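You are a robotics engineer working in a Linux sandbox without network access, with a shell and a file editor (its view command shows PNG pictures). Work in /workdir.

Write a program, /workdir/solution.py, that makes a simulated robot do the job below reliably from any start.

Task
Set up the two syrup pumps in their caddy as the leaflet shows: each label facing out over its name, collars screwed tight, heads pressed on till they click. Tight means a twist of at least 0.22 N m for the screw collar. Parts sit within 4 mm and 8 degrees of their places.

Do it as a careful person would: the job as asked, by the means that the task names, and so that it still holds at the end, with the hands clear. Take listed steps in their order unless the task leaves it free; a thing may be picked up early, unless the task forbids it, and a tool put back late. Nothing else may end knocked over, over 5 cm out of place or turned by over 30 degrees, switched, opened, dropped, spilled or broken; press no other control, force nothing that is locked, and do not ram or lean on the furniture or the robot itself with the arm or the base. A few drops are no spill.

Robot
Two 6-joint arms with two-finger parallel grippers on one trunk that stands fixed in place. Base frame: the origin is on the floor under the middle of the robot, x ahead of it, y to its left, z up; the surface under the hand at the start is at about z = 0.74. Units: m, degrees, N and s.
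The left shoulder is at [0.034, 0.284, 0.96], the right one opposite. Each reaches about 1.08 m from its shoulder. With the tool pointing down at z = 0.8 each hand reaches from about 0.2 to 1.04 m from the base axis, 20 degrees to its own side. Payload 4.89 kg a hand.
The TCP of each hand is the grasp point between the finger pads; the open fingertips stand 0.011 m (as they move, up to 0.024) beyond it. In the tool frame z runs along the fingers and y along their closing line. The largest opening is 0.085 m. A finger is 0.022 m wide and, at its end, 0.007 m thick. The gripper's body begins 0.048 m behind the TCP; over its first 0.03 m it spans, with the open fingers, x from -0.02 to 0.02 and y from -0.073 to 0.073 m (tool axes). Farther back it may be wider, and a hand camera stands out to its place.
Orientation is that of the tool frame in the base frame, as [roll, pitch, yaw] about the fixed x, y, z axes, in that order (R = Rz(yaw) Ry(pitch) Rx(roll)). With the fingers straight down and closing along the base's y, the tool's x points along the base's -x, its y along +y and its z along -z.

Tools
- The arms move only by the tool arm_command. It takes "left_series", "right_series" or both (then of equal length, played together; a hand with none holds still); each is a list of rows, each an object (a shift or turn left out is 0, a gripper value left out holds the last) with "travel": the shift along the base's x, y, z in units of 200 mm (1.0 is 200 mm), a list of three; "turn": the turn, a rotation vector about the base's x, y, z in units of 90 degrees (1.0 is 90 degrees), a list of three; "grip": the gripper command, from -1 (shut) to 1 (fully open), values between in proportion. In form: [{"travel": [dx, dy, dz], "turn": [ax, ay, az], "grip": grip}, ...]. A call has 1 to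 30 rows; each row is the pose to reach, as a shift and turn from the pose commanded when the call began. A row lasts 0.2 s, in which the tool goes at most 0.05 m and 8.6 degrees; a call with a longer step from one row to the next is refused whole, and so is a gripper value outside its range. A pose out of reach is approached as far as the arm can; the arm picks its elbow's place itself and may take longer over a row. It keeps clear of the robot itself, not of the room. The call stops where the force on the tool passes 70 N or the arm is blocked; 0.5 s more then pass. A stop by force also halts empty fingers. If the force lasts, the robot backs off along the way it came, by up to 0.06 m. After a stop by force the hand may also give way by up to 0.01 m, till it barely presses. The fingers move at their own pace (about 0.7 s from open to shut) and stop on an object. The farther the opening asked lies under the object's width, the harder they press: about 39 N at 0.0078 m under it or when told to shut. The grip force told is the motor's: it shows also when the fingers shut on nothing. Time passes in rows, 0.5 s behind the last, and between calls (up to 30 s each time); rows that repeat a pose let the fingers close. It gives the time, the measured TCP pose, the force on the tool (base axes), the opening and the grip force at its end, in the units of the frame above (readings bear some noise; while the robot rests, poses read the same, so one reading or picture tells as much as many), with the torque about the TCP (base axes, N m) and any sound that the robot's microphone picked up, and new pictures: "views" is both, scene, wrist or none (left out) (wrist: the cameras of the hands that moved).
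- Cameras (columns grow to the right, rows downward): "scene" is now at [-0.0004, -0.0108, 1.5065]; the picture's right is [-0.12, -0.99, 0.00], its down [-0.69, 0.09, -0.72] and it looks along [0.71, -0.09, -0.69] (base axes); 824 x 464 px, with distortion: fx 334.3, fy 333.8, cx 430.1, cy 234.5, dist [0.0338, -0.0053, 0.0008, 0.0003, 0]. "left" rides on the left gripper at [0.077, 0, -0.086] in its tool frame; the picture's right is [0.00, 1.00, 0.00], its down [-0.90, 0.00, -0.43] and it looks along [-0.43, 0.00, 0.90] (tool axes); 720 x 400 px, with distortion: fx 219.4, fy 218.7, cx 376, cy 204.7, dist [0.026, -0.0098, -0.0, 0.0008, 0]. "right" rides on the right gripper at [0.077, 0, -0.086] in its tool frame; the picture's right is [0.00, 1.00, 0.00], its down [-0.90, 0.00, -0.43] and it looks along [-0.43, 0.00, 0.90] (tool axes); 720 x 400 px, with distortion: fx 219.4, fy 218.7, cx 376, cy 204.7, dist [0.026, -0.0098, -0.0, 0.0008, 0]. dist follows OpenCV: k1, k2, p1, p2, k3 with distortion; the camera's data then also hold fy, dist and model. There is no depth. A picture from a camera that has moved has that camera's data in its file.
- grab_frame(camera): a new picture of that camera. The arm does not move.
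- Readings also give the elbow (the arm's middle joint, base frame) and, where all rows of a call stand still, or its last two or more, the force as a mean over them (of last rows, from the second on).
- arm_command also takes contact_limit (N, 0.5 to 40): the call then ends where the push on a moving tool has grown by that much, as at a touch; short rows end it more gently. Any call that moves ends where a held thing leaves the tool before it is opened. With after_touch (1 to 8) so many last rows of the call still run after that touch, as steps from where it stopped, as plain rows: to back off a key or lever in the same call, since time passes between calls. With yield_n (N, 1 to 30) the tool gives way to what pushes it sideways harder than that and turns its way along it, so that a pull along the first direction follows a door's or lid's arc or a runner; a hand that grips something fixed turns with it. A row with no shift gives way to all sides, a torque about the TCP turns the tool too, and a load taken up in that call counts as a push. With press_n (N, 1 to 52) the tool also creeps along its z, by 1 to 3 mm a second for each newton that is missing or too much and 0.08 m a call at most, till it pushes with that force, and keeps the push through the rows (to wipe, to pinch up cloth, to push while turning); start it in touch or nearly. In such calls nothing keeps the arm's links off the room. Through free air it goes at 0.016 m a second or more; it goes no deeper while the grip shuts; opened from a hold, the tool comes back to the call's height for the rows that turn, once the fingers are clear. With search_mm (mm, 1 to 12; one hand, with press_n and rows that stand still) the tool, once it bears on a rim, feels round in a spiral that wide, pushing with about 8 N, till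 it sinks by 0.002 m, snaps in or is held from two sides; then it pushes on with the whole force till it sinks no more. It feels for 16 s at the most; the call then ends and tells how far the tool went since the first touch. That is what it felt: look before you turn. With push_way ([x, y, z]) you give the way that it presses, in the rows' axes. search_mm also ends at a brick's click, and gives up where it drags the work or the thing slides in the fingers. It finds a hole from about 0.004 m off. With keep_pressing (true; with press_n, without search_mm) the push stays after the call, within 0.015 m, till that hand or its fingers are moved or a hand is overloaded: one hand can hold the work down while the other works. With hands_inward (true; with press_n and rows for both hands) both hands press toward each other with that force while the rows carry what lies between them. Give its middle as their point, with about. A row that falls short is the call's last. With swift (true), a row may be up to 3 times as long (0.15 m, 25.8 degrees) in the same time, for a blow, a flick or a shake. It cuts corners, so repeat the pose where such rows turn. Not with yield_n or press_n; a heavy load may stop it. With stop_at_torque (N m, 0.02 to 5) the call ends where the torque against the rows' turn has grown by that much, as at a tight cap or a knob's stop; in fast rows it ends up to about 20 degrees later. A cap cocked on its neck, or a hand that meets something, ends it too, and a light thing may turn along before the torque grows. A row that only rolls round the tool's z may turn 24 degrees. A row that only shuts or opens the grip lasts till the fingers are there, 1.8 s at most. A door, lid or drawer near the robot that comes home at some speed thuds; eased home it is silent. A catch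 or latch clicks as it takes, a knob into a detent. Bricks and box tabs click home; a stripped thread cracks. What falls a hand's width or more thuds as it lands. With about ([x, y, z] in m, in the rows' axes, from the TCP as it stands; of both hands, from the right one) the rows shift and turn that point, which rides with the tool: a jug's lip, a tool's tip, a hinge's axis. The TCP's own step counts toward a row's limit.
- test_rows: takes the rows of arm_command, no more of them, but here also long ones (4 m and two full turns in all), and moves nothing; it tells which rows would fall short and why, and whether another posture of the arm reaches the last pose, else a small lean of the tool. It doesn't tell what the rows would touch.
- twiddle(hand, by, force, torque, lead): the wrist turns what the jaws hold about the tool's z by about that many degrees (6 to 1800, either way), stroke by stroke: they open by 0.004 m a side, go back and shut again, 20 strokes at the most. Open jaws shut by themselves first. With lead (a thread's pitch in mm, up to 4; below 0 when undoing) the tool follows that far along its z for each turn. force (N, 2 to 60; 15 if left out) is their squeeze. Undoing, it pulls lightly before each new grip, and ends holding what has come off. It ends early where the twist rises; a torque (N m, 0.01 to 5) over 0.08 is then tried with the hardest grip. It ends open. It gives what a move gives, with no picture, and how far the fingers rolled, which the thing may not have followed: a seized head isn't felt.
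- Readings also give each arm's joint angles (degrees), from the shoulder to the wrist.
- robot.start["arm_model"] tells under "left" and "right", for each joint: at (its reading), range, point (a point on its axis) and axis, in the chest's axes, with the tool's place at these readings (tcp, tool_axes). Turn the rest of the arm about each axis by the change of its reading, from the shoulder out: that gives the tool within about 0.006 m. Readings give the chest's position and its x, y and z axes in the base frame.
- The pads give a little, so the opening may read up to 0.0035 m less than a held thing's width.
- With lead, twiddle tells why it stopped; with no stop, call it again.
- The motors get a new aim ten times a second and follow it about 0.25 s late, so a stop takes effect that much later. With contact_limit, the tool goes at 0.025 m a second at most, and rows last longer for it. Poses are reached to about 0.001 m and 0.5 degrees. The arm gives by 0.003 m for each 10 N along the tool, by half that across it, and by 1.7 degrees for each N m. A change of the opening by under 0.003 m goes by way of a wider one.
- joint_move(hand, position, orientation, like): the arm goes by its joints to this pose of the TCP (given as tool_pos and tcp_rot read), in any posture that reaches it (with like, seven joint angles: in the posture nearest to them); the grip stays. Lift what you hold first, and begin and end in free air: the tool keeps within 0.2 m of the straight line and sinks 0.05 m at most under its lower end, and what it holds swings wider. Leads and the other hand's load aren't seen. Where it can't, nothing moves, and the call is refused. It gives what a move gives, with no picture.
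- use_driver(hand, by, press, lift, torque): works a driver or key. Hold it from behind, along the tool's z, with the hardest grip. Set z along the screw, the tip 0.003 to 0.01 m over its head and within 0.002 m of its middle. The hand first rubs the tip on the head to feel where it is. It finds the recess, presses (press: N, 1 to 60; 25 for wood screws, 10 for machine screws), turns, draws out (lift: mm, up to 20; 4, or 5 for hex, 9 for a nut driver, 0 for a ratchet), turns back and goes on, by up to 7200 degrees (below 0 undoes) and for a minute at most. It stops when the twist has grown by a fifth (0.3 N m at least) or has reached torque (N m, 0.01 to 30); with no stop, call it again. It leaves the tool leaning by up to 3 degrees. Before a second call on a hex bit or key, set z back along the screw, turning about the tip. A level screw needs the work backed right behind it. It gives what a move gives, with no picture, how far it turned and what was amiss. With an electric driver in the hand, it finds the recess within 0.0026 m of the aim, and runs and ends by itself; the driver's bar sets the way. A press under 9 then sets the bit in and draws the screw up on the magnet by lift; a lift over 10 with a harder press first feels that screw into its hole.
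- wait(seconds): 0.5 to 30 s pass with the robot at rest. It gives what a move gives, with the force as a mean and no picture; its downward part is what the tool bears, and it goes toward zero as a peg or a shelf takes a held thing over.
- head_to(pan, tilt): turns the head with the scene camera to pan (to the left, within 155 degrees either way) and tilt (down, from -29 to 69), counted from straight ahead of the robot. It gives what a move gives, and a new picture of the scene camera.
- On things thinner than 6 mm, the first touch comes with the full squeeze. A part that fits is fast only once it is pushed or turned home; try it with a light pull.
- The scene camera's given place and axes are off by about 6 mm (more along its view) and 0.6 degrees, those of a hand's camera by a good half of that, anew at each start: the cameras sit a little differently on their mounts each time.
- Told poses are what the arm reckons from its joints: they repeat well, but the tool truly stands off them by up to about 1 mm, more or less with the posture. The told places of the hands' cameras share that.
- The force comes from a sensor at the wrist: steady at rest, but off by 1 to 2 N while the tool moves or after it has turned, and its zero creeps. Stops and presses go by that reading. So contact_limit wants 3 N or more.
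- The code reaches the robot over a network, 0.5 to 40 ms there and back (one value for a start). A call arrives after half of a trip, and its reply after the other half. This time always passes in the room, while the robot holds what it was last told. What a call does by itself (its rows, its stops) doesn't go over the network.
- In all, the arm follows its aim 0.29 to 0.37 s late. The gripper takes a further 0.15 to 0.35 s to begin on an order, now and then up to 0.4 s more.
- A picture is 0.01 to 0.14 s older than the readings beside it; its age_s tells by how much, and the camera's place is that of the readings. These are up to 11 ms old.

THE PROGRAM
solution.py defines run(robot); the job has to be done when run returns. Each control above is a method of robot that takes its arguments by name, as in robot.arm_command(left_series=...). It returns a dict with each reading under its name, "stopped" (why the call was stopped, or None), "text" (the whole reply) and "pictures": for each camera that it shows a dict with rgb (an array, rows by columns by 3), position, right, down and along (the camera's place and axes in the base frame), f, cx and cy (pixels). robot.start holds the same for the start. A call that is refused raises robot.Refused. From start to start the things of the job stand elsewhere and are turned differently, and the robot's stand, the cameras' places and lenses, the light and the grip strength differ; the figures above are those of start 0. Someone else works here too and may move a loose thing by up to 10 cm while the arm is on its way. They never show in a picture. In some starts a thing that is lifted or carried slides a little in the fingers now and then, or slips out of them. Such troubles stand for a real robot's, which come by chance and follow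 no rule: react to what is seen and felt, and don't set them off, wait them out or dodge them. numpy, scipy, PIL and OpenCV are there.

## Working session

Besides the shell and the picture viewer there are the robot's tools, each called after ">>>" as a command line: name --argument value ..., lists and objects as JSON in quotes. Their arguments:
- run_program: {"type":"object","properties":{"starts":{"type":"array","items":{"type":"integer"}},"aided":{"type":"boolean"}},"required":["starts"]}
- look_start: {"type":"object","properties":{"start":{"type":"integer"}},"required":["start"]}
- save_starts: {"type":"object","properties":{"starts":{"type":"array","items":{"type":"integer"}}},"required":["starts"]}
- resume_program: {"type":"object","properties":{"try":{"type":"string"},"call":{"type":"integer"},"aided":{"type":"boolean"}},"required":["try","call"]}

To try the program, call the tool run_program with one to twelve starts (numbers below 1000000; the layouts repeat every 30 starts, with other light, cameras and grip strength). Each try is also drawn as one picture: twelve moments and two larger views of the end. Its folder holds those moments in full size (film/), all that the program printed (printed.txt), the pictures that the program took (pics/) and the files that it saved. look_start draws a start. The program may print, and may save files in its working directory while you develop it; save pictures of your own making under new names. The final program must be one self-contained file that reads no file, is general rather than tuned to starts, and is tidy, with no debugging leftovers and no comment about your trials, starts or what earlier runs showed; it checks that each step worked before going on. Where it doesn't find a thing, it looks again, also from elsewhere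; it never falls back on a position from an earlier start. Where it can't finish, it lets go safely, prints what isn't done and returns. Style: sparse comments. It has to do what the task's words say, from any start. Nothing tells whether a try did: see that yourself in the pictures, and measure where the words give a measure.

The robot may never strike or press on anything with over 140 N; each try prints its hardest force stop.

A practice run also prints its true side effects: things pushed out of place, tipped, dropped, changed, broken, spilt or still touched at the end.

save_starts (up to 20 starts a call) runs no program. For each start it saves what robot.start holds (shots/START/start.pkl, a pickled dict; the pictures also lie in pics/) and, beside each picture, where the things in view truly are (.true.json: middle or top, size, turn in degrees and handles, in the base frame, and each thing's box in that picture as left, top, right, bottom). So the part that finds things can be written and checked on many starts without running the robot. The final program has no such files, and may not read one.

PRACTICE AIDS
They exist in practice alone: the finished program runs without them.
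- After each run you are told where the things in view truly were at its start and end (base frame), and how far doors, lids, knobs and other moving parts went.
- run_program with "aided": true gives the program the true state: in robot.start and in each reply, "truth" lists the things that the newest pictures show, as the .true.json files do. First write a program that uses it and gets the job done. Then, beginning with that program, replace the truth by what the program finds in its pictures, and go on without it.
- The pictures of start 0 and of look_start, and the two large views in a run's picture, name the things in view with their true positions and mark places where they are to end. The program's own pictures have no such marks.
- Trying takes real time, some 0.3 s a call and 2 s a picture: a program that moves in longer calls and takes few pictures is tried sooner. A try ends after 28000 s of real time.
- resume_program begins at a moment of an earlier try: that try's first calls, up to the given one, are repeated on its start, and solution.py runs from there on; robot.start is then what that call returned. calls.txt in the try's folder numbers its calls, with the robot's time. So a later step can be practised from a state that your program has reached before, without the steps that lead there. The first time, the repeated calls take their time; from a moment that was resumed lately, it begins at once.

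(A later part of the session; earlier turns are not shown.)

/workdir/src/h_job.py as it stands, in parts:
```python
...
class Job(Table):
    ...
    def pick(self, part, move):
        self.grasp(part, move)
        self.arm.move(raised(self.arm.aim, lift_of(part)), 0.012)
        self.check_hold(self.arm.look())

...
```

>>> run_program --starts '[25,24,7,11,13,22]' --aided true

```text
start 25: the program ran to its end; ended at 1015 s after 521 calls; force stops 0; side effects: none; picture: runs/014_start25/film.png
truly, at the start (base frame, m): syrup caddy middle [0.718, -0.05, 0.762], turned -91.0 degrees; drip catcher middle [0.549, -0.083, 0.748], turned -172.0 degrees; lime syrup bottle middle [0.655, -0.272, 0.806], turned -63.0 degrees; pump barrel middle [0.875, 0.136, 0.75], turned 7.0 degrees; pump plunger middle [0.637, 0.147, 0.792], turned -77.0 degrees; mango syrup bottle middle [0.851, -0.063, 0.806], turned -106.0 degrees; pump barrel middle [0.669, 0.214, 0.75], turned -91.0 degrees; pump plunger middle [0.577, 0.133, 0.792], turned -77.0 degrees; screw collar middle [0.594, -0.178, 0.756], turned 87.0 degrees; pump head middle [0.561, -0.329, 0.752], turned -21.0 degrees; screw collar middle [0.847, -0.214, 0.756], turned -14.0 degrees; pump head middle [0.776, -0.333, 0.752], turned 62.0 degrees; blue brewing cup middle [0.67, -0.475, 0.77], turned -90.0 degrees; coffee press middle [0.555, -0.475, 0.757], turned -90.0 degrees; red tape gun middle [0.674, 0.419, 0.769], turned 10.0 degrees; coffee glass middle [0.79, -0.475, 0.783], turned -90.0 degrees
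truly, at the end (base frame, m): syrup caddy middle [0.718, -0.05, 0.762], turned -91.0 degrees; drip catcher middle [0.689, -0.05, 0.756], turned -91.0 degrees; lime syrup bottle middle [0.75, -0.001, 0.814], turned -91.0 degrees; pump barrel middle [0.749, -0.1, 0.829], turned 49.0 degrees; pump plunger middle [0.637, 0.147, 0.792], turned -77.0 degrees; mango syrup bottle middle [0.75, -0.1, 0.814], turned -89.0 degrees; pump barrel middle [0.75, 0.0, 0.829], turned -152.0 degrees; pump plunger middle [0.577, 0.133, 0.792], turned -77.0 degrees; screw collar middle [0.594, -0.178, 0.756], turned 87.0 degrees; pump head middle [0.561, -0.329, 0.752], turned -21.0 degrees; screw collar middle [0.847, -0.214, 0.756], turned -14.0 degrees; pump head middle [0.776, -0.333, 0.752], turned 62.0 degrees; red filter lid middle [0.56, -0.57, 0.753], turned -90.0 degrees; brown carton back bottom flap middle [0.556, 0.65, 0.751], turned to 0.0 degrees (shut 90.0, open 0.0); brown carton right bottom flap middle [0.56, 0.62, 0.744], turned to -0.0 degrees (shut 90.0, open 0.0); coffee press middle [0.555, -0.475, 0.757], turned -90.0 degrees
truly, parts that move: brown carton back bottom flap turns from 90 (shut) to 0 (open) degrees: 0 at the start, 0 to 0 on the way, 0 at the end; brown carton right bottom flap turns from 90 (shut) to 0 (open) degrees: -0 at the start, -0 to -0 on the way, -0 at the end; brown carton back wall turns from 90 (shut) to 0 (open) degrees: 178 at the start, 178 to 178 on the way, 178 at the end
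the catcher is not where it was
the barrel can't be brought there as it is held
the barrel can't be brought there as it is held
the barrel can't be brought there as it is held
the barrel slipped out of the fingers
the barrel is nowhere to be seen
the barrel is nowhere to be seen
the barrel is nowhere to be seen
the barrel is nowhere to be seen
not done: barrel on mango
not done: plunger on lime
not done: plunger on mango
not done: collar on lime
not done: collar on mango
not done: head on lime
not done: head on mango

start 24: the program ran to its end; ended at 968 s after 579 calls; force stops 0; side effects: sp plunger1 is still touched; picture: runs/014_start24/film.png
truly, at the start (base frame, m): syrup caddy middle [0.768, -0.073, 0.762], turned 55.0 degrees; drip catcher middle [0.578, -0.049, 0.748], turned -61.0 degrees; lime syrup bottle middle [0.755, -0.295, 0.806], turned -59.0 degrees; pump barrel middle [0.722, 0.068, 0.753], turned -71.0 degrees; pump plunger middle [0.718, 0.11, 0.792], turned -87.0 degrees; mango syrup bottle middle [0.856, -0.381, 0.806], turned -51.0 degrees; pump barrel middle [0.809, 0.211, 0.75], turned -93.0 degrees; pump plunger middle [0.656, 0.106, 0.792], turned -87.0 degrees; screw collar middle [0.842, -0.278, 0.756], turned -108.0 degrees; pump head middle [0.613, -0.235, 0.752], turned -92.0 degrees; screw collar middle [0.578, -0.316, 0.756], turned -68.0 degrees; pump head middle [0.693, -0.378, 0.752], turned 72.0 degrees; drying stand middle [0.749, 0.111, 0.803], turned -87.0 degrees; red tape gun middle [0.674, 0.369, 0.769], turned 10.0 degrees; blue brewing cup middle [0.67, -0.525, 0.77], turned -90.0 degrees
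truly, at the end (base frame, m): syrup caddy middle [0.768, -0.073, 0.762], turned 54.0 degrees; drip catcher middle [0.793, -0.091, 0.756], turned -125.0 degrees; lime syrup bottle middle [0.715, -0.096, 0.814], turned 54.0 degrees; pump barrel middle [0.771, -0.015, 0.829], turned 68.0 degrees; pump plunger middle [0.718, 0.11, 0.792], turned -87.0 degrees; mango syrup bottle middle [0.772, -0.015, 0.814], turned 55.0 degrees; pump barrel middle [0.714, -0.095, 0.829], turned -155.0 degrees; pump plunger middle [0.415, -0.571, 1.06], turned 135.0 degrees; screw collar middle [0.842, -0.278, 0.756], turned -108.0 degrees; pump head middle [0.613, -0.235, 0.752], turned -92.0 degrees; screw collar middle [0.578, -0.316, 0.756], turned -68.0 degrees; pump head middle [0.693, -0.378, 0.752], turned 72.0 degrees; brown carton back bottom flap middle [0.556, 0.6, 0.751], turned to 0.0 degrees (shut 90.0, open 0.0); coffee press middle [0.555, -0.525, 0.757], turned -90.0 degrees; brown carton right bottom flap middle [0.56, 0.57, 0.744], turned to -0.0 degrees (shut 90.0, open 0.0); red filter lid middle [0.56, -0.62, 0.753], turned -90.0 degrees
truly, parts that move: brown carton back bottom flap turns from 90 (shut) to 0 (open) degrees: 0 at the start, 0 to 0 on the way, 0 at the end; brown carton right bottom flap turns from 90 (shut) to 0 (open) degrees: -0 at the start, -0 to -0 on the way, -0 at the end; brown carton front bottom flap turns from 90 (shut) to 0 (open) degrees: 0 at the start, 0 to 0 on the way, 0 at the end; brown carton back wall turns from 90 (shut) to 0 (open) degrees: 178 at the start, 178 to 178 on the way, 178 at the end; brown carton right wall turns from 90 (shut) to 0 (open) degrees: 2 at the start, 2 to 2 on the way, 2 at the end; brown carton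 right top flap turns from 90 (shut) to 0 (open) degrees: -0 at the start, -0 to -0 on the way, -0 at the end; brown carton back top flap turns from 90 (shut) to 0 (open) degrees: 0 at the start, 0 to 0 on the way, 0 at the end
the catcher is not where it was
the lime slipped out of the fingers
the barrel does not show where it should be
the plunger can't be brought there as it is held
the plunger can't be brought there as it is held
the plunger can't be brought there as it is held
the plunger can't be brought there as it is held
the plunger can't be brought there as it is held
the plunger can't be brought there as it is held
the plunger can't be brought there as it is held
the plunger can't be brought there as it is held
not done: plunger on lime
not done: plunger on mango
not done: collar on lime
not done: collar on mango
not done: head on lime
not done: head on mango

start 7: the program ran to its end; ended at 1036 s after 504 calls; force stops 0; side effects: none; picture: runs/014_start7/film.png
truly, at the start (base frame, m): syrup caddy middle [0.762, 0.059, 0.762], turned 109.0 degrees; drip catcher middle [0.6, -0.029, 0.748], turned -78.0 degrees; lime syrup bottle middle [0.873, -0.144, 0.806], turned -170.0 degrees; pump barrel middle [0.61, 0.137, 0.75], turned -18.0 degrees; pump plunger middle [0.779, 0.222, 0.792], turned -90.0 degrees; mango syrup bottle middle [0.787, -0.166, 0.806], turned -165.0 degrees; pump barrel middle [0.823, 0.296, 0.75], turned -113.0 degrees; pump plunger middle [0.717, 0.222, 0.792], turned -90.0 degrees; screw collar middle [0.926, 0.124, 0.756], turned -59.0 degrees; pump head middle [0.692, -0.201, 0.752], turned 62.0 degrees; screw collar middle [0.912, -0.239, 0.756], turned -86.0 degrees; pump head middle [0.589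, -0.176, 0.752], turned 23.0 degrees; coffee press middle [0.605, -0.425, 0.757], turned -90.0 degrees; blue brewing cup middle [0.72, -0.425, 0.77], turned -90.0 degrees; coffee glass middle [0.84, -0.425, 0.783], turned -90.0 degrees; red filter lid middle [0.61, -0.52, 0.753], turned -90.0 degrees
truly, at the end (base frame, m): syrup caddy middle [0.762, 0.059, 0.762], turned 109.0 degrees; drip catcher middle [0.79, 0.07, 0.756], turned -71.0 degrees; lime syrup bottle middle [0.748, 0.002, 0.814], turned 104.0 degrees; pump barrel middle [0.748, 0.002, 0.829], turned -5.0 degrees; pump plunger middle [0.749, 0.002, 0.886], turned -96.0 degrees; mango syrup bottle middle [0.716, 0.097, 0.814], turned 104.0 degrees; pump barrel middle [0.717, 0.097, 0.829], turned 15.0 degrees; pump plunger middle [0.717, 0.097, 0.886], turned -93.0 degrees; screw collar middle [0.716, 0.097, 0.883], turned -71.0 degrees; pump head middle [0.771, 0.01, 0.932], turned 109.0 degrees; screw collar middle [0.748, 0.002, 0.883], turned -101.0 degrees; pump head middle [0.74, 0.104, 0.931], turned 109.0 degrees; red filter lid middle [0.61, -0.52, 0.753], turned -90.0 degrees; gold filter saucer middle [0.625, -0.629, 0.751], turned -82.0 degrees; brown carton right bottom flap middle [0.61, 0.67, 0.744], turned to -0.0 degrees (shut 90.0, open 0.0); brown carton back bottom flap middle [0.606, 0.7, 0.751], turned to 0.0 degrees (shut 90.0, open 0.0)
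truly, parts that move: brown carton right bottom flap turns from 90 (shut) to 0 (open) degrees: -0 at the start, -0 to -0 on the way, -0 at the end; brown carton back bottom flap turns from 90 (shut) to 0 (open) degrees: 0 at the start, 0 to 0 on the way, 0 at the end; brown carton right wall turns from 90 (shut) to 0 (open) degrees: 2 at the start, 2 to 2 on the way, 2 at the end; brown carton right top flap turns from 90 (shut) to 0 (open) degrees: -0 at the start, -0 to -0 on the way, -0 at the end
the catcher slipped out of the fingers
the collar does not show where it should be
the collar does not show where it should be
the caddy is nowhere to be seen
the barrel does not show where it should be

start 11: the program ran to its end; ended at 1105 s after 490 calls; force stops 0; side effects: sp bottle0 on the floor; sp barrel1 on the floor; sp head0 is still touched; picture: runs/014_start11/film.png
truly, at the start (base frame, m): syrup caddy middle [0.775, -0.046, 0.762], turned 175.0 degrees; drip catcher middle [0.575, -0.094, 0.748], turned -116.0 degrees; lime syrup bottle middle [0.821, -0.338, 0.806], turned 37.0 degrees; pump barrel middle [0.839, 0.088, 0.753], turned 25.0 degrees; pump plunger middle [0.721, 0.163, 0.792], turned -90.0 degrees; mango syrup bottle middle [0.903, -0.233, 0.806], turned -152.0 degrees; pump barrel middle [0.543, 0.154, 0.75], turned 14.0 degrees; pump plunger middle [0.659, 0.164, 0.792], turned -90.0 degrees; screw collar middle [0.671, 0.078, 0.756], turned -160.0 degrees; pump head middle [0.609, -0.383, 0.752], turned 100.0 degrees; screw collar middle [0.907, -0.315, 0.756], turned -42.0 degrees; pump head middle [0.684, -0.196, 0.752], turned -6.0 degrees; red tape gun middle [0.724, 0.369, 0.769], turned 10.0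 degrees; drying stand middle [0.752, 0.163, 0.803], turned -90.0 degrees; brown carton right wall middle [0.7, 0.57, 0.744], turned to 2.0 degrees (shut 90.0, open 0.0); brown carton right top flap middle [0.79, 0.57, 0.744], turned to -0.0 degrees (shut 90.0, open 0.0)
truly, at the end (base frame, m): syrup caddy middle [0.775, -0.046, 0.762], turned 175.0 degrees; drip catcher middle [0.778, -0.016, 0.756], turned 175.0 degrees; lime syrup bottle middle [0.216, 0.19, 0.047], turned -37.0 degrees; pump barrel middle [0.723, -0.074, 0.829], turned 29.0 degrees; pump plunger middle [0.723, -0.074, 0.886], turned -93.0 degrees; mango syrup bottle middle [0.723, -0.073, 0.814], turned 178.0 degrees; pump barrel middle [0.207, 0.179, 0.051], turned -109.0 degrees; pump plunger middle [0.175, 0.136, 0.07], turned -25.0 degrees; screw collar middle [0.723, -0.073, 0.883], turned -170.0 degrees; pump head middle [0.397, -0.564, 1.084], turned -105.0 degrees; screw collar middle [0.177, 0.138, 0.07], turned 131.0 degrees; pump head middle [0.684, -0.196, 0.752], turned -6.0 degrees; brown carton back bottom flap middle [0.606, 0.6, 0.751], turned to 0.0 degrees (shut 90.0, open 0.0); coffee press middle [0.605, -0.525, 0.757], turned -90.0 degrees; brown carton right bottom flap middle [0.61, 0.57, 0.744], turned to -0.0 degrees (shut 90.0, open 0.0); red filter lid middle [0.61, -0.62, 0.753], turned -90.0 degrees
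truly, parts that move: brown carton right wall turns from 90 (shut) to 0 (open) degrees: 2 at the start, 2 to 2 on the way, 2 at the end; brown carton right top flap turns from 90 (shut) to 0 (open) degrees: -0 at the start, -0 to -0 on the way, -0 at the end; brown carton back bottom flap turns from 90 (shut) to 0 (open) degrees: 0 at the start, 0 to 0 on the way, 0 at the end; brown carton right bottom flap turns from 90 (shut) to 0 (open) degrees: -0 at the start, -0 to -0 on the way, -0 at the end; brown carton front bottom flap turns from 90 (shut) to 0 (open) degrees: 0 at the start, 0 to 0 on the way, 0 at the end; brown carton back top flap turns from 90 (shut) to 0 (open) degrees: 0 at the start, 0 to 0 on the way, 0 at the end
the barrel does not show where it should be
the barrel does not show where it should be
the barrel does not show where it should be
the collar does not show where it should be
the collar does not show where it should be
the head does not click
the barrel does not show where it should be
the barrel does not show where it should be
the barrel does not show where it should be
the barrel does not show where it should be
the barrel does not show where it should be
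the barrel does not show where it should be
not done: head on lime
not done: head on mango

start 13: the program ran to its end; ended at 483 s after 212 calls; force stops 0; side effects: sp barrel1 is still touched; picture: runs/014_start13/film.png
truly, at the start (base frame, m): syrup caddy middle [0.868, 0.027, 0.762], turned 106.0 degrees; drip catcher middle [0.643, -0.011, 0.748], turned -74.0 degrees; lime syrup bottle middle [0.921, -0.255, 0.806], turned -167.0 degrees; pump barrel middle [0.872, -0.169, 0.75], turned 111.0 degrees; pump plunger middle [0.852, 0.215, 0.792], turned -101.0 degrees; mango syrup bottle middle [0.794, -0.382, 0.806], turned -46.0 degrees; pump barrel middle [0.727, -0.058, 0.75], turned -172.0 degrees; pump plunger middle [0.791, 0.227, 0.792], turned -101.0 degrees; screw collar middle [0.694, -0.315, 0.756], turned -33.0 degrees; pump head middle [0.594, -0.199, 0.752], turned 178.0 degrees; screw collar middle [0.808, -0.139, 0.756], turned -20.0 degrees; pump head middle [0.721, -0.23, 0.752], turned 118.0 degrees; coffee press middle [0.655, -0.475, 0.757], turned -90.0 degrees; blue brewing cup middle [0.77, -0.475, 0.77], turned -90.0 degrees; red filter lid middle [0.66, -0.57, 0.753], turned -90.0 degrees; coffee press middle [0.775, -0.57, 0.757], turned -90.0 degrees
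truly, at the end (base frame, m): syrup caddy middle [0.846, 0.045, 0.762], turned 106.0 degrees; drip catcher middle [0.875, 0.054, 0.756], turned -74.0 degrees; lime syrup bottle middle [0.83, -0.013, 0.814], turned 106.0 degrees; pump barrel middle [0.872, -0.169, 0.75], turned 111.0 degrees; pump plunger middle [0.852, 0.215, 0.792], turned -101.0 degrees; mango syrup bottle middle [0.803, 0.085, 0.814], turned 107.0 degrees; pump barrel middle [0.361, -0.567, 1.042], turned 88.0 degrees; pump plunger middle [0.791, 0.227, 0.792], turned -101.0 degrees; screw collar middle [0.694, -0.315, 0.756], turned -33.0 degrees; pump head middle [0.594, -0.199, 0.752], turned 178.0 degrees; screw collar middle [0.808, -0.139, 0.756], turned -20.0 degrees; pump head middle [0.721, -0.23, 0.752], turned 118.0 degrees; red filter lid middle [0.66, -0.57, 0.753], turned -90.0 degrees; brown carton back bottom flap middle [0.656, 0.65, 0.751], turned to 0.0 degrees (shut 90.0, open 0.0); brown carton right bottom flap middle [0.66, 0.62, 0.744], turned to -0.0 degrees (shut 90.0, open 0.0); coffee press middle [0.655, -0.475, 0.757], turned -90.0 degrees
truly, parts that move: brown carton back bottom flap turns from 90 (shut) to 0 (open) degrees: 0 at the start, 0 to 0 on the way, 0 at the end; brown carton right bottom flap turns from 90 (shut) to 0 (open) degrees: -0 at the start, -0 to -0 on the way, -0 at the end; brown carton back top flap turns from 90 (shut) to 0 (open) degrees: 0 at the start, 0 to 0 on the way, 0 at the end; brown carton right wall turns from 90 (shut) to 0 (open) degrees: 2 at the start, 2 to 2 on the way, 2 at the end; brown carton right top flap turns from 90 (shut) to 0 (open) degrees: -0 at the start, -0 to -0 on the way, -0 at the end
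the catcher does not show where it should be
the lime does not show where it should be
the lime does not show where it should be
the lime does not show where it should be
the lime does not show where it should be
the lime does not show where it should be
the lime does not show where it should be
the lime does not show where it should be
the lime does not show where it should be
not done: barrel on lime
not done: barrel on mango
not done: plunger on lime
not done: plunger on mango
not done: collar on lime
not done: collar on mango
not done: head on lime
not done: head on mango

start 22: the program ran to its end; ended at 913 s after 459 calls; force stops 1, the hardest at 70 N; side effects: sp head0 is still touched; picture: runs/014_start22/film.png
truly, at the start (base frame, m): syrup caddy middle [0.819, -0.074, 0.762], turned -46.0 degrees; drip catcher middle [0.561, 0.006, 0.748], turned -108.0 degrees; lime syrup bottle middle [0.814, -0.27, 0.806], turned -71.0 degrees; pump barrel middle [0.678, 0.055, 0.75], turned -79.0 degrees; pump plunger middle [0.676, 0.146, 0.792], turned -91.0 degrees; mango syrup bottle middle [0.927, -0.363, 0.806], turned -40.0 degrees; pump barrel middle [0.746, 0.237, 0.75], turned -72.0 degrees; pump plunger middle [0.614, 0.148, 0.792], turned -91.0 degrees; screw collar middle [0.559, -0.204, 0.756], turned -75.0 degrees; pump head middle [0.649, -0.235, 0.752], turned 16.0 degrees; screw collar middle [0.745, -0.342, 0.756], turned 90.0 degrees; pump head middle [0.657, -0.36, 0.752], turned 116.0 degrees; drying stand middle [0.707, 0.146, 0.803], turned -91.0 degrees; red tape gun middle [0.724, 0.369, 0.769], turned 10.0 degrees
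truly, at the end (base frame, m): syrup caddy middle [0.819, -0.074, 0.762], turned -46.0 degrees; drip catcher middle [0.797, -0.096, 0.756], turned -47.0 degrees; lime syrup bottle middle [0.832, -0.132, 0.829], turned 138.0 degrees; pump barrel middle [0.833, -0.132, 0.844], turned 124.0 degrees; pump plunger middle [0.876, -0.089, 0.886], turned -99.0 degrees; mango syrup bottle middle [0.876, -0.089, 0.814], turned -51.0 degrees; pump barrel middle [0.876, -0.089, 0.829], turned 84.0 degrees; pump plunger middle [0.837, -0.129, 0.901], turned -82.0 degrees; screw collar middle [0.837, -0.128, 0.898], turned 102.0 degrees; pump head middle [0.398, -0.58, 1.108], turned -62.0 degrees; screw collar middle [0.876, -0.089, 0.883], turned -50.0 degrees; pump head middle [0.657, -0.36, 0.752], turned 116.0 degrees; brown carton back bottom flap middle [0.606, 0.6, 0.751], turned to 0.0 degrees (shut 90.0, open 0.0); coffee press middle [0.605, -0.525, 0.757], turned -90.0 degrees; red filter lid middle [0.61, -0.62, 0.753], turned -90.0 degrees; brown carton right bottom flap middle [0.61, 0.57, 0.744], turned to -0.0 degrees (shut 90.0, open 0.0)
truly, parts that move: brown carton back bottom flap turns from 90 (shut) to 0 (open) degrees: 0 at the start, 0 to 0 on the way, 0 at the end; brown carton right bottom flap turns from 90 (shut) to 0 (open) degrees: -0 at the start, -0 to -0 on the way, -0 at the end; brown carton front bottom flap turns from 90 (shut) to 0 (open) degrees: 0 at the start, 0 to 0 on the way, 0 at the end; brown carton left bottom flap turns from 90 (shut) to 0 (open) degrees: 0 at the start, 0 to 0 on the way, 0 at the end; brown carton back top flap turns from 90 (shut) to 0 (open) degrees: 0 at the start, 0 to 0 on the way, 0 at the end; brown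 carton right top flap turns from 90 (shut) to 0 (open) degrees: -0 at the start, -0 to -0 on the way, -0 at the end; brown carton right wall turns from 90 (shut) to 0 (open) degrees: 2 at the start, 2 to 2 on the way, 2 at the end
the collar does not show where it should be
the collar does not show where it should be
the head does not click
the head does not click
the head does not click
stopped in row 12 (right hand): the force on the tool passed its limit at 70 N (the readings are from after the stop); the commanded pose is now the measured one
the barrel does not show where it should be
the barrel does not show where it should be
the barrel does not show where it should be
the barrel does not show where it should be
not done: head on lime
not done: head on mango
```

```bash
cd /workdir && grep -v '   \. ' runs/014_start7/trace.txt | grep -v search | cut -c1-150 | sed 's/  */ /g; s/check_hold/hold/; s/fit refit/re/; s/moved //; s/fit //' | head -130
```

```text
30 ADVANCE catcher caddy t=58.4
30 GRASP catcher@[601. -29. 748.] right 1.5 tilt 0 t=58.4
33 re catcher q 0.63 seen 66 [-0.9 3.5 0. ] [0. 0. 0.3] err [0.1 3. 0.5] yaw -180 tilt 0.0/0
35 re catcher q 0.66 seen 96 [ 0.1 -2.9 0. ] [ 0. 0. -0.2] err [0.2 0.1 0.5] yaw -180 tilt 0.0/0
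39 TROUBLE the catcher slipped out of the fingers
39 ADVANCE catcher caddy t=93.8
48 GRASP catcher@[600. -30. 748.] right 1.5 tilt 0 t=116.0
50 re catcher q 0.71 seen 66 [0.4 0.4 0. ] [0. 0. 0.5] err [ 0.7 -0.3 0.5] yaw 180 tilt 0.0/0
52 re catcher q 0.64 seen 97 [-0.8 0.6 0. ] [ 0. 0. -0.1] err [-0. 0.2 0.5] yaw 180 tilt 0.0/0
57 hold catcher q 0.71 seen 71 [-0. 0.2 0. ] [ 0. -0. 0.1] err [-0.3 0.3 -0.2] yaw 180 tilt 0.1/0
57 hold catcher q 0.71 seen 71 [-0. 0.2 0. ] [-0.1 -0. 0.1] err [-0.3 0.3 -0.2] yaw 180 tilt 0.1/0
57 INSERT catcher caddy t=131.1
59 hold catcher q 0.61 seen 74 [ 0.4 -1.1 0. ] [ 0. -0. 0.] err [-0.2 -0.7 0.4] yaw 180 tilt 0.3/0
59 hold catcher q 0.61 seen 83 [ 0.3 -0.8 -4.5] [-4.1 -1.4 0. ] err [-0.3 -0.4 -4.1] yaw 180 tilt 4.5/0
59 re caddy q 0.66 seen 287 [-0.5 0.1 0. ] [0. 0. 0.1] err [-1.5 0.6 0.5] yaw -0 tilt 0.0/0
64 re catcher q 0.51 seen 98 [ 0.9 -1.5 0. ] [ 0. 0. -0.2] err [ 0.7 -1.8 0.5] yaw 180 tilt 0.0/0
64 ADVANCE lime caddy t=144.9
64 GRASP lime@[ 872. -143. 806.] right 0.1 tilt 0 t=144.9
67 re lime q 0.51 seen 36 [1.9 0. 0. ] [ 0. 0. -0.3] err [1.1 0.9 0. ] yaw -1 tilt 0.0/0
69 re lime q 0.40 seen 41 [-1.4 0. 0. ] [0. 0. 0.2] err [-0.4 0.9 0. ] yaw -0 tilt 0.0/0
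74 hold lime q 0.29 seen 36 [0.1 2.2 0. ] [ 0. 0. -1.7] err [1. 2.8 5.8] yaw 2 tilt 0.0/0
74 hold lime q 0.40 seen 35 [ 0.3 2.1 -2.8] [ 1.3 -0.9 -2.7] err [1.1 2.8 3. ] yaw 1 tilt 1.6/0
74 INSERT lime caddy t=163.7
77 hold lime q 0.48 seen 35 [-0. 0.1 0. ] [ 0. -0. 0.] err [ 2.7 -0.1 3.3] yaw 1 tilt 0.1/2
77 hold lime q 0.49 seen 35 [-0.2 0.2 -0.6] [0. 0. 0.1] err [ 2.5 -0. 2.7] yaw 1 tilt 0.1/2
77 re caddy q 0.67 seen 382 [-0.4 -0.2 0. ] [ 0. 0. -0.2] err [-1.9 0.5 0.5] yaw -0 tilt 0.0/0
109 hold lime q 0.46 seen 36 [ 0.3 -0.2 0. ] [ 0. 0. -0.9] err [ 2.7 -0.3 3.7] yaw 1 tilt 0.2/2
109 hold lime q 0.49 seen 36 [ 0.1 -0.1 -1.1] [-0.1 -0.2 -1. ] err [ 2.5 -0.2 2.6] yaw 1 tilt 0.2/2
109 re caddy q 0.68 seen 386 [-0.1 -0.2 0. ] [ 0. 0. -0.1] err [-1.9 0.2 0.5] yaw -0 tilt 0.0/0
140 PUT_DOWN t=262.1
142 hold lime q 0.35 seen 36 [-0.1 -0.4 0. ] [ 0. 0. -0.1] err [ 2.2 -1.5 4. ] yaw 2 tilt 0.1/1
142 hold lime q 0.49 seen 34 [-1.9 1.4 -4.8] [ 1. 1.1 -0.8] err [ 0.4 0.3 -0.9] yaw 1 tilt 1.6/1
147 re lime q 0.40 seen 41 [ 0.2 -0.9 0. ] [ 0. 0. -1.2] err [0.2 0.1 0. ] yaw 1 tilt 0.0/0
147 ADVANCE lime caddy t=273.6
147 GRASP lime@[620. -31. 806.] right 0.0 tilt 0 t=273.6
149 re lime q 0.65 seen 36 [-0.2 -0.2 0. ] [ 0. 0. -0.1] err [ 0. -0.1 0. ] yaw 1 tilt 0.0/0
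151 re lime q 0.64 seen 41 [-0.4 -0.3 0. ] [ 0. 0. -0.2] err [-0.4 -0.5 0. ] yaw 1 tilt 0.0/0
156 hold lime q 0.38 seen 32 [ 0.2 -0. 0. ] [0. 0. 0.] err [ 0.5 -0.5 0.1] yaw 0 tilt 0.1/0
156 hold lime q 0.38 seen 32 [ 0.2 0.2 -0. ] [ 0.4 -0. 0.1] err [ 0.5 -0.3 0.1] yaw 0 tilt 0.4/0
156 INSERT lime caddy t=287.1
158 hold lime q 0.45 seen 32 [-0. 0.1 0. ] [0. 0. 0.] err [-0.1 -0.3 -0.5] yaw -0 tilt 0.2/0
158 hold lime q 0.47 seen 33 [-0. 0.3 0.2] [ 0.6 0.2 -0.1] err [-0.1 -0.2 -0.3] yaw -0 tilt 0.7/0
158 re caddy q 0.61 seen 211 [-0.4 0.1 0. ] [0. 0. 0.5] err [-2.3 0.3 0.5] yaw 0 tilt 0.0/0
163 re lime q 0.48 seen 43 [0.3 0.2 0. ] [0. 0. 0.] err [0.1 0.5 0. ] yaw 0 tilt 0.0/0
163 ADVANCE mango caddy t=300.8
163 GRASP mango@[ 787. -164. 806.] right 0.1 tilt 0 t=300.8
166 re mango q 0.57 seen 35 [ 0.1 -0.9 0. ] [ 0. 0. -0.1] err [-0.2 0.8 0. ] yaw 0 tilt 0.0/0
168 re mango q 0.56 seen 42 [-0.2 0.2 0. ] [ 0. 0. -0.4] err [-0.4 1. 0. ] yaw -0 tilt 0.0/0
173 hold mango q 0.45 seen 34 [0.1 0.3 0. ] [ 0. -0. 0.6] err [-0.4 0.4 0.3] yaw 1 tilt 0.1/0
173 hold mango q 0.48 seen 35 [1.3 1.3 2. ] [ 1. -1. 1.8] err [0.8 1.4 2.3] yaw 2 tilt 1.5/0
173 INSERT mango caddy t=320.0
177 hold mango q 0.49 seen 34 [0.1 0. 0. ] [ 0. -0. 0.] err [ 0.8 0.1 -0.4] yaw 1 tilt 0.1/0
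177 hold mango q 0.51 seen 35 [ 0.8 -0.8 1.5] [-0.8 -0.9 0.2] err [ 1.5 -0.7 1.1] yaw 1 tilt 1.0/0
177 re caddy q 0.60 seen 393 [0.7 0.8 0. ] [ 0. 0. -0.3] err [-1.6 1.1 0.5] yaw -0 tilt 0.0/0
182 re mango q 0.61 seen 43 [-0.7 -0.6 0. ] [ 0. 0. -0.8] err [0.2 0.1 0. ] yaw 0 tilt 0.0/0
182 ADVANCE barrel lime t=343.0
182 GRASP barrel@[610. 138. 749.] left 0.4 tilt 45 t=343.0
185 re barrel q 0.48 seen 46 [0. 0.4 0.4] [ 1.3 -0.5 0.4] err [ 0.5 1. -0.3] yaw -2 tilt 85.7/84
187 re barrel q 0.33 seen 70 [-0.9 -0.4 0.9] [-1. 0.4 0.4] err [-0.5 0.6 0.5] yaw -2 tilt 84.6/84
192 hold barrel q 0.19 seen 70 [ 0.7 -0.3 0. ] [ 0. 0. -0.9] err [ 0. -0.8 0.2] yaw -4 tilt 84.6/84
192 hold barrel q 0.18 seen 69 [-0.1 -0.8 1.1] [-1.2 0.3 0. ] err [-0.9 -1.3 1.3] yaw -3 tilt 83.4/84
192 INSERT barrel lime t=362.9
194 hold barrel q 0.29 seen 70 [-0.2 0.3 0. ] [-0. 0. 0.1] err [-0.8 -0. 0.1] yaw -29 tilt 0.2/0
194 hold barrel q 0.30 seen 69 [0.4 1.4 1. ] [-1. 0.5 0.6] err [-0.2 1. 1.1] yaw -29 tilt 1.2/0
194 re lime q 0.41 seen 29 [-0.6 0.3 0. ] [0. 0. 0.] err [-0.1 1.6 0. ] yaw -0 tilt 0.0/0
201 re barrel q 0.25 seen 40 [ 0.3 -0.8 0. ] [0. 0. 0.2] err [-0.8 -0.2 0. ] yaw 106 tilt 0.0/0
201 ADVANCE barrel mango t=388.5
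201 GRASP barrel@[823. 296. 750.] left 4.3 tilt 75 t=388.5
203 re barrel q 0.58 seen 39 [-0.1 0.1 2. ] [-0.4 -0.8 -0. ] err [ 0.2 -0.2 2. ] yaw -3 tilt 85.8/84
205 re barrel q 0.44 seen 44 [ 0.2 -0.3 -1. ] [-0.2 -0.4 -0.6] err [ 0.4 -0.5 1. ] yaw -4 tilt 86.2/84
210 hold barrel q 0.39 seen 28 [-0.4 0.1 0. ] [ 0. 0. -0.1] err [-0.2 -0.2 0.9] yaw -4 tilt 86.2/84
210 hold barrel q 0.40 seen 28 [-0.6 0.3 -0.4] [1. 1.8 0.6] err [-0.3 0.1 0.4] yaw -3 tilt 84.1/84
210 INSERT barrel mango t=403.3
213 hold barrel q 0.39 seen 31 [-0. -0.1 0. ] [0. 0. 0.] err [0.3 0.9 0.7] yaw -33 tilt 0.1/2
213 hold barrel q 0.49 seen 33 [-0.4 -0.7 -0.8] [-1.7 0.8 0.1] err [-0. 0.3 -0. ] yaw -33 tilt 1.9/2
213 re mango q 0.34 seen 11 [-0.6 -0.5 0. ] [0. 0. 0.] err [-0.4 -0.4 0. ] yaw 0 tilt 0.0/0
220 re barrel q 0.23 seen 26 [ 0.2 -0. 0. ] [0. 0. 0.1] err [-0.1 -0.4 0. ] yaw 88 tilt 0.0/0
220 ADVANCE plunger lime t=430.9
220 GRASP plunger@[779. 222. 792.] left 0.3 tilt 0 t=430.9
222 re plunger q 0.52 seen 12 [-0.6 0. 0. ] [0. 0. 0.] err [-0.2 0.1 0. ] yaw 90 tilt 0.0/0
224 re plunger q 0.52 seen 16 [-0.1 0. 0. ] [ 0. 0. -0.] err [-0.3 0.2 0. ] yaw 90 tilt 0.0/0
229 hold plunger q 0.16 seen 15 [0.1 0.3 0. ] [ 0. 0. -0.] err [-0.8 1. 0.4] yaw 90 tilt 0.1/0
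229 hold plunger q 0.20 seen 13 [ 3. -0.8 -0.9] [-0.8 -3. -0. ] err [ 2.1 -0.1 -0.5] yaw 90 tilt 3.0/0
229 INSERT plunger lime t=446.5
231 hold plunger q 0.24 seen 13 [0. 0.3 0. ] [-0. 0. -0.] err [ 1.9 -0.3 -1.2] yaw 91 tilt 0.2/3
231 hold plunger q 0.22 seen 13 [ 0.4 0.2 -0.4] [-0. -0. 0.] err [ 2.3 -0.3 -1.7] yaw 91 tilt 0.2/3
231 re barrel q 0.32 seen 13 [0.3 1. 0. ] [0. 0. 0.] err [-0.6 0.8 -0. ] yaw 106 tilt 0.0/0
239 re plunger q 0.61 seen 15 [-0.9 -0.5 0. ] [ 0. 0. -0.] err [ 0.6 -0.7 0. ] yaw -164 tilt 0.0/2
239 ADVANCE plunger mango t=464.2
239 GRASP plunger@[718. 221. 792.] left 0.3 tilt 0 t=464.2
241 re plunger q 0.55 seen 12 [-0.5 1.1 0. ] [ 0. 0. -0.] err [0.2 0.4 0. ] yaw 90 tilt 0.0/0
243 re plunger q 0.52 seen 16 [-0.4 0.3 0. ] [ 0. 0. -0.] err [-0.2 0.8 0. ] yaw 90 tilt 0.0/0
248 hold plunger q 0.10 seen 14 [ 1.4 -0.6 0. ] [-0. -0. -0.] err [ 0.2 -0.2 1.8] yaw 92 tilt 0.0/0
248 hold plunger q 0.23 seen 13 [ 2.3 -1.4 -1.5] [-2. -3.4 -0.1] err [ 1.2 -0.9 0.3] yaw 92 tilt 3.9/0
248 INSERT plunger mango t=478.8
250 hold plunger q 0.30 seen 13 [-0.1 -0. 0. ] [-0. -0. 0.] err [ 1.7 -0.5 0.6] yaw 92 tilt 0.2/4
250 hold plunger q 0.28 seen 13 [-0.5 0.2 0.5] [0.1 0.1 0. ] err [ 1.3 -0.4 1.1] yaw 92 tilt 0.2/4
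250 re barrel q 0.29 seen 13 [-0.1 0.5 0. ] [0. 0. 0.] err [-0.2 0.1 -0. ] yaw 88 tilt 0.0/0
280 re plunger q 0.54 seen 14 [0.3 0. 0. ] [0. 0. 0.] err [0. 0.1 0. ] yaw -164 tilt 0.0/1
280 ADVANCE collar lime t=524.8
280 GRASP collar@[ 912. -238. 756.] right 0.2 tilt 0 t=524.8
283 re collar q 0.61 seen 27 [ 0.4 -0.2 0. ] [0. 0. 0.1] err [0.1 0.4 0.5] yaw 85 tilt 0.0/0
285 re collar q 0.55 seen 42 [0.1 0.1 0. ] [0. 0. 1.1] err [0.2 0.5 0.5] yaw 86 tilt 0.0/0
290 hold collar q 0.60 seen 31 [0.1 0. 0. ] [-0. -0. -0.] err [0.3 0.6 0.4] yaw 86 tilt 0.1/0
290 hold collar q 0.63 seen 31 [-0.1 -0.2 0.6] [ 0.6 -0.6 -0. ] err [0. 0.3 1. ] yaw 86 tilt 0.9/0
290 INSERT collar lime t=544.0
292 hold collar q 0.55 seen 31 [-0.1 0. 0. ] [0. 0. 0.] err [0.2 0.5 0.3] yaw 86 tilt 0.0/0
292 hold collar q 0.58 seen 31 [-0.3 -0.3 0.6] [ 0.3 -0.2 0. ] err [-0. 0.2 0.9] yaw 86 tilt 0.4/0
292 re barrel q 0.30 seen 21 [-0.5 0.3 0. ] [0. 0. 0.] err [ 0.9 1.1 -0. ] yaw 107 tilt 0.0/0
296 SCREW collar@[747. 4. 892.] t=559.0
331 re collar q 0.18 seen 35 [1.2 0.9 0. ] [ 0. 0. -0.5] err [0.3 2.5 9.5] yaw -151 tilt 0.0/0
331 TROUBLE the collar does not show where it should be
331 ADVANCE collar mango t=653.5
340 GRASP collar@[926. 125. 756.] left 1.0 tilt 0 t=672.8
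343 re collar q 0.48 seen 30 [-0.2 0.1 0. ] [0. 0. 0.3] err [0. 0.7 0.5] yaw 60 tilt 0.0/0
345 re collar q 0.44 seen 43 [-0.4 -0.1 0. ] [0. 0. 0.3] err [-0.4 0.6 0.5] yaw 60 tilt 0.0/0
350 hold collar q 0.61 seen 34 [0.1 0.2 0. ] [0. 0. 0.] err [-0.4 0.7 0.5] yaw 60 tilt 0.0/0
350 hold collar q 0.63 seen 33 [ 0.4 -0.4 0.9] [0.4 0.3 0. ] err [-0.1 0.1 1.4] yaw 60 tilt 0.5/0
350 INSERT collar mango t=696.7
352 hold collar q 0.57 seen 34 [-0. -0. 0.] [-0. -0. -0.] err [-0.4 0.4 0.4] yaw 59 tilt 0.1/0
352 hold collar q 0.61 seen 34 [ 0.2 -0.4 0.6] [ 0.4 0.3 -0. ] err [-0.2 0.1 1. ] yaw 59 tilt 0.4/0
352 re barrel q 0.22 seen 19 [-0.2 0.4 0. ] [0. 0. 0.] err [-0.3 -0.1 -0. ] yaw 89 tilt 0.0/0
356 SCREW collar@[715. 97. 892.] t=711.2
398 re collar q 0.09 seen 35 [0.5 1.6 0. ] [ 0. 0. -0.1] err [-0.6 1.5 9.5] yaw 179 tilt 0.0/0
398 TROUBLE the collar does not show where it should be
398 ADVANCE head lime t=813.4
436 TROUBLE the caddy is nowhere to be seen
436 ADVANCE head lime t=902.1
445 GRASP head@[ 692. -201. 752.] right 0.0 tilt 0 t=926.4
447 re head q 0.81 seen 35 [-0.4 -0.8 0. ] [ 0. 0. -0.] err [ 0.2 -0.9 0. ] yaw -0 tilt 0.0/0
```

```bash
cd /workdir && export OMP_NUM_THREADS=1 OPENBLAS_NUM_THREADS=1 && ls runs/014_start7 | tr '\n' ' '; du -sh runs/014_start7; df -h /workdir | tail -1
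cat > tt.sh <<'E'
# usage: tt.sh run from to [grep -v pattern]
awk -v a=$2 -v b=$3 '$1>=a && $1<=b' /workdir/runs/$1/trace.txt | grep -v "${4:-zzzz}" | sed 's/  */ /g; s/check_hold/hold/; s/fit refit/re/; s/moved //; s/fit //; s/\[ /[/g; s/ \]/]/g; s/: the force on the tool change.*/ TOUCH/' | cut -c1-170
E
bash tt.sh 014_start7 36 39; bash tt.sh 014_start7 70 84 fit; bash tt.sh 014_start7 293 331 fit
```

```text
calls.txt film film.png log.pkl pics printed.txt solution.py state147.pkl state163.pkl state182.pkl state201.pkl state220.pkl state239.pkl state280.pkl state30.pkl state331.pkl state39.pkl state398.pkl state436.pkl state468.pkl state479.pkl state64.pkl trace.txt 96M	runs/014_start7
/dev/vda        252G  2.7G   79G   4% /
36 . grasp/move r 86.8 [600.6 -29.1 807.1] F [0.3 4.8 2.] T [-0.66, 0.03, 0.0] g 66.2 0.0 
37 . grasp/feel r 89.7 [600.4 -29.3 767.4] F [0.5 0.1 -0.2] T [-0.03, 0.07, 0.0] g 66.2 0.0 
38 . take/grip r 91.8 [600.4 -29.3 767.5] F [0.1 0.4 0.] T [-0.07, 0.02, 0.01] g 54.0 32.1 
39 . pick/move r 93.8 [599.8 -29.3 811.8] F [1.1 0.2 -0.6] T [-0.03, 0.15, -0.01] g 0.0 25.6 ): the held thing left the tool;
39 TROUBLE the catcher slipped out of the fingers
39 ADVANCE catcher caddy t=93.8
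70 . grasp/move r 156.8 [873.1 -143. 916.7] F [-0.7 -10.9 -2.5] T [1.5, -0.04, 0.02] g 42.9 0.2 
71 . grasp/feel r 159.7 [873.2 -143. 876.3] F [0.2 -0.6 0.7] T [0.09, 0.04, 0.0] g 42.9 0.1 
72 . take/grip r 161.4 [873.2 -143.1 876.3] F [0.4 -0.7 0.] T [0.06, 0.06, 0.01] g 30.3 31.6 
73 . pick/move r 162.8 [872.9 -143.1 920.9] F [0.1 0. -3.2] T [0.0, 0.01, 0.01] g 30.3 31.8 
74 . pick/look r 163.7 [873. -143.1 921.1] F [0.2 0.3 -3.4] T [-0.03, 0.03, -0.01] g 30.3 31.8 
74 INSERT lime caddy t=163.7
75 . carry_over/travel r 169.2 [810.3 -70.7 999.8] F [0.7 5.9 -2.4] T [-0.81, 0.07, -0.01] g 30.3 32.1 
76 . carry_over/travel r 174.2 [748.6 1.9 944.4] F [0.9 11.9 0.6] T [-1.64, 0.06, 0.01] g 30.3 31.5 
77 . look/look r 175.1 [748.6 1.8 944.4] F [0.9 12.1 -0.1] T [-1.67, 0.07, 0.01] g 30.3 31.7 
78 . lower/move r 176.1 [747.5 1.3 927.1] F [1.3 11.8 0.2] T [-1.66, 0.13, 0.02] g 30.3 31.8 
79 . lower/feel r 177.3 [747.7 1.3 927.1] F [0.1 0.4 -2.8] T [-0.05, 0.03, -0.01] g 30.3 32.1 ) TOUCH
80 . insert/lower r 178.4 [749.9 1. 930.3] F [-0.9 -0.3 -4.1] T [0.03, -0.12, -0.02] g 30.3 31.6 
81 . lower/feel r 180.2 [750. 1.4 922.9] F [0.9 -0.2 -4.] T [0.04, 0.11, 0.01] g 30.3 31.5 ) TOUCH
82 . insert/lower r 181.4 [752.4 1.5 926.4] F [-0.1 -0.4 -3.6] T [0.04, -0.01, 0.01] g 30.3 32.0 
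83 . lower/feel r 186.1 [751.9 1.3 890.8] F [0.3 0.2 -2.3] T [-0.08, 0.03, 0.0] g 30.3 31.5 d) TOUCH
84 . insert/lower r 187.3 [753.6 1.2 894.2] F [-0.7 0. -3.1] T [-0.14, 0.33, 0.02] g 30.3 31.7 
293 . lower/move r 550.0 [747.1 3.2 971.] F [0.6 -0.2 0.1] T [0.03, 0.09, -0.01] g 38.9 31.3 
294 . lower/feel r 555.1 [747. 3.3 927.4] F [-0.3 0.4 0.3] T [-0.06, -0.05, 0.01] g 38.9 31.8 
295 . lower/feel r 557.6 [746.9 3.3 910.1] F [-0.4 -0.4 -0.7] T [0.06, -0.05, 0.0] g 38.9 31.9 
296 . let_go/grip r 559.0 [746.9 3.4 910.1] F [-0.1 -0.4 -0.6] T [0.05, -0.02, 0.0] g 50.7 0.1 
296 SCREW collar@[747. 4. 892.] t=559.0
297 . screw/regrip r 561.5 [747. 3.5 910.2] F [0.5 2.1 0.6] T [-0.21, 0.03, 0.01] g 38.5 5.6 
298 . insert/screw r 565.4 [747.1 3.4 909.4] F [0.9 -5.7 -1.1] T [0.7, 0.02, 0.03] g 38.5 5.2 
299 . screw/regrip r 569.1 [747. 3.6 909.5] F [0.1 0.9 -0.3] T [-0.17, 0.08, 0.02] g 38.5 5.6 
300 . insert/screw r 573.0 [747.3 3.4 908.7] F [0.5 -7.5 1.8] T [0.72, -0.09, 0.06] g 38.5 5.9 
301 . screw/regrip r 576.8 [746.8 3.6 908.] F [0.4 -0.4 0.1] T [0.09, -0.01, 0.02] g 38.5 6.2 
302 . insert/screw r 580.7 [747.1 3.8 907.6] F [0.3 -7.6 -1.4] T [0.71, -0.01, 0.03] g 38.5 6.2 
303 . screw/regrip r 584.4 [747.2 3.6 907.5] F [-0.3 0.2 0.9] T [-0.03, 0.03, 0.01] g 38.5 6.7 
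304 . insert/screw r 588.3 [747.5 3.4 906.8] F [2.5 -7. 1.] T [0.79, -0.09, 0.05] g 38.5 6.4 
305 . screw/regrip r 592.4 [747.5 3.3 906.3] F [1. 0.3 -0.4] T [0.01, 0.04, 0.03] g 38.5 6.1 
306 . insert/screw r 596.2 [747. 3.9 905.7] F [1.5 -7.6 0.1] T [0.78, -0.14, 0.05] g 38.5 6.5 
307 . screw/regrip r 599.9 [747.7 3.7 905.2] F [-0.8 -0.3 0.] T [0.01, -0.08, 0.0] g 38.5 6.2 
308 . insert/screw r 604.3 [747.4 3.5 904.7] F [0.9 -6.9 1.9] T [0.77, -0.03, 0.05] g 38.5 6.0 
309 . screw/regrip r 607.7 [746.9 3.6 904.2] F [1.3 0.6 0.7] T [-0.05, 0.11, 0.0] g 38.5 5.9 
310 . insert/screw r 611.6 [747. 3.1 903.8] F [1.4 -6.7 2.] T [0.87, -0.14, 0.04] g 38.5 5.9 
311 . screw/regrip r 615.3 [747.2 3.2 903.2] F [0.7 0.4 1.5] T [-0.04, 0.02, 0.01] g 38.5 6.0 
312 . insert/screw r 619.2 [747. 3.3 902.9] F [1.5 -7.3 0.7] T [0.82, -0.15, 0.05] g 38.5 7.1 
313 . screw/regrip r 622.8 [747.7 3.4 902.] F [0.4 -0.6 -0.7] T [0.14, -0.07, 0.0] g 38.5 6.2 
314 . insert/screw r 627.1 [747.5 3.4 901.6] F [0.1 -7.5 1.4] T [0.69, -0.1, 0.03] g 38.5 6.2 
315 . screw/regrip r 631.6 [747. 3.5 901.2] F [-0.1 0.7 0.1] T [-0.04, -0.15, 0.0] g 38.5 6.2 
316 . insert/screw r 632.8 [747.4 3.6 900.9] F [1.2 0.3 0.2] T [-0.07, 0.16, -0.02] g 39.2 8.8 ): the torque grew by the amount
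317 . screw/regrip r 635.5 [747.2 3.5 901.] F [0. -0.3 1.] T [-0.02, 0.11, -0.01] g 38.9 31.9 
318 . insert/screw r 636.8 [747.3 3.7 901.] F [1.1 0.9 0.3] T [0.01, 0.02, 0.02] g 38.9 31.6 
319 . insert/screw r 638.0 [747.3 3.6 901.] F [1.4 0. 0.3] T [-0.02, 0.18, 0.03] g 38.9 31.8 
320 . insert/screw r 639.3 [747.3 3.7 901.] F [1.5 -0.1 0.4] T [0.05, 0.21, 0.01] g 38.9 31.4 
321 . insert/screw r 640.6 [747.5 3.8 901.] F [1.5 0.5 0.1] T [0.04, -0.03, 0.04] g 38.9 31.4 
322 . insert/screw r 641.9 [748. 4. 900.9] F [1.1 -0.6 0.3] T [0.05, -0.07, 0.05] g 38.5 31.8 
323 . insert/screw r 643.1 [747.6 4.3 900.9] F [3.5 0.2 0.3] T [0.03, 0.0, 0.15] g 38.5 31.5 
324 . insert/screw r 644.4 [747.6 4. 901.] F [5.1 2.4 0.8] T [0.04, 0.12, 0.22] g 38.5 32.1 
325 . insert/screw r 645.7 [747.9 4.1 900.9] F [4.9 2.8 1.1] T [-0.01, 0.08, 0.27] g 38.5 31.7 
326 . insert/screw r 647.0 [747.8 4.2 900.9] F [6. 2.3 0.4] T [0.08, 0.14, 0.33] g 38.1 32.1 
327 . insert/screw r 648.2 [748. 4.3 900.9] F [5. 2.5 0.1] T [0.1, -0.15, 0.32] g 38.5 31.5 
328 . insert/screw r 649.5 [747.9 4.1 901.] F [5.3 2.8 0.9] T [0.01, 0.1, 0.37] g 38.5 32.1 
329 . screw/grip r 651.4 [748. 4.2 901.] F [1.2 -0.2 0.5] T [0.01, 0.17, -0.01] g 46.6 0.1 
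330 . insert/move r 652.7 [746.9 4. 935.8] F [0.7 -0.5 0.2] T [0.06, 0.11, -0.02] g 46.6 0.1 
331 . insert/look r 653.5 [747. 4. 935.9] F [0.5 -0.4 0.1] T [0.03, 0.07, -0.01] g 46.6 0.1 
331 TROUBLE the collar does not show where it should be
331 ADVANCE collar mango t=653.5
```

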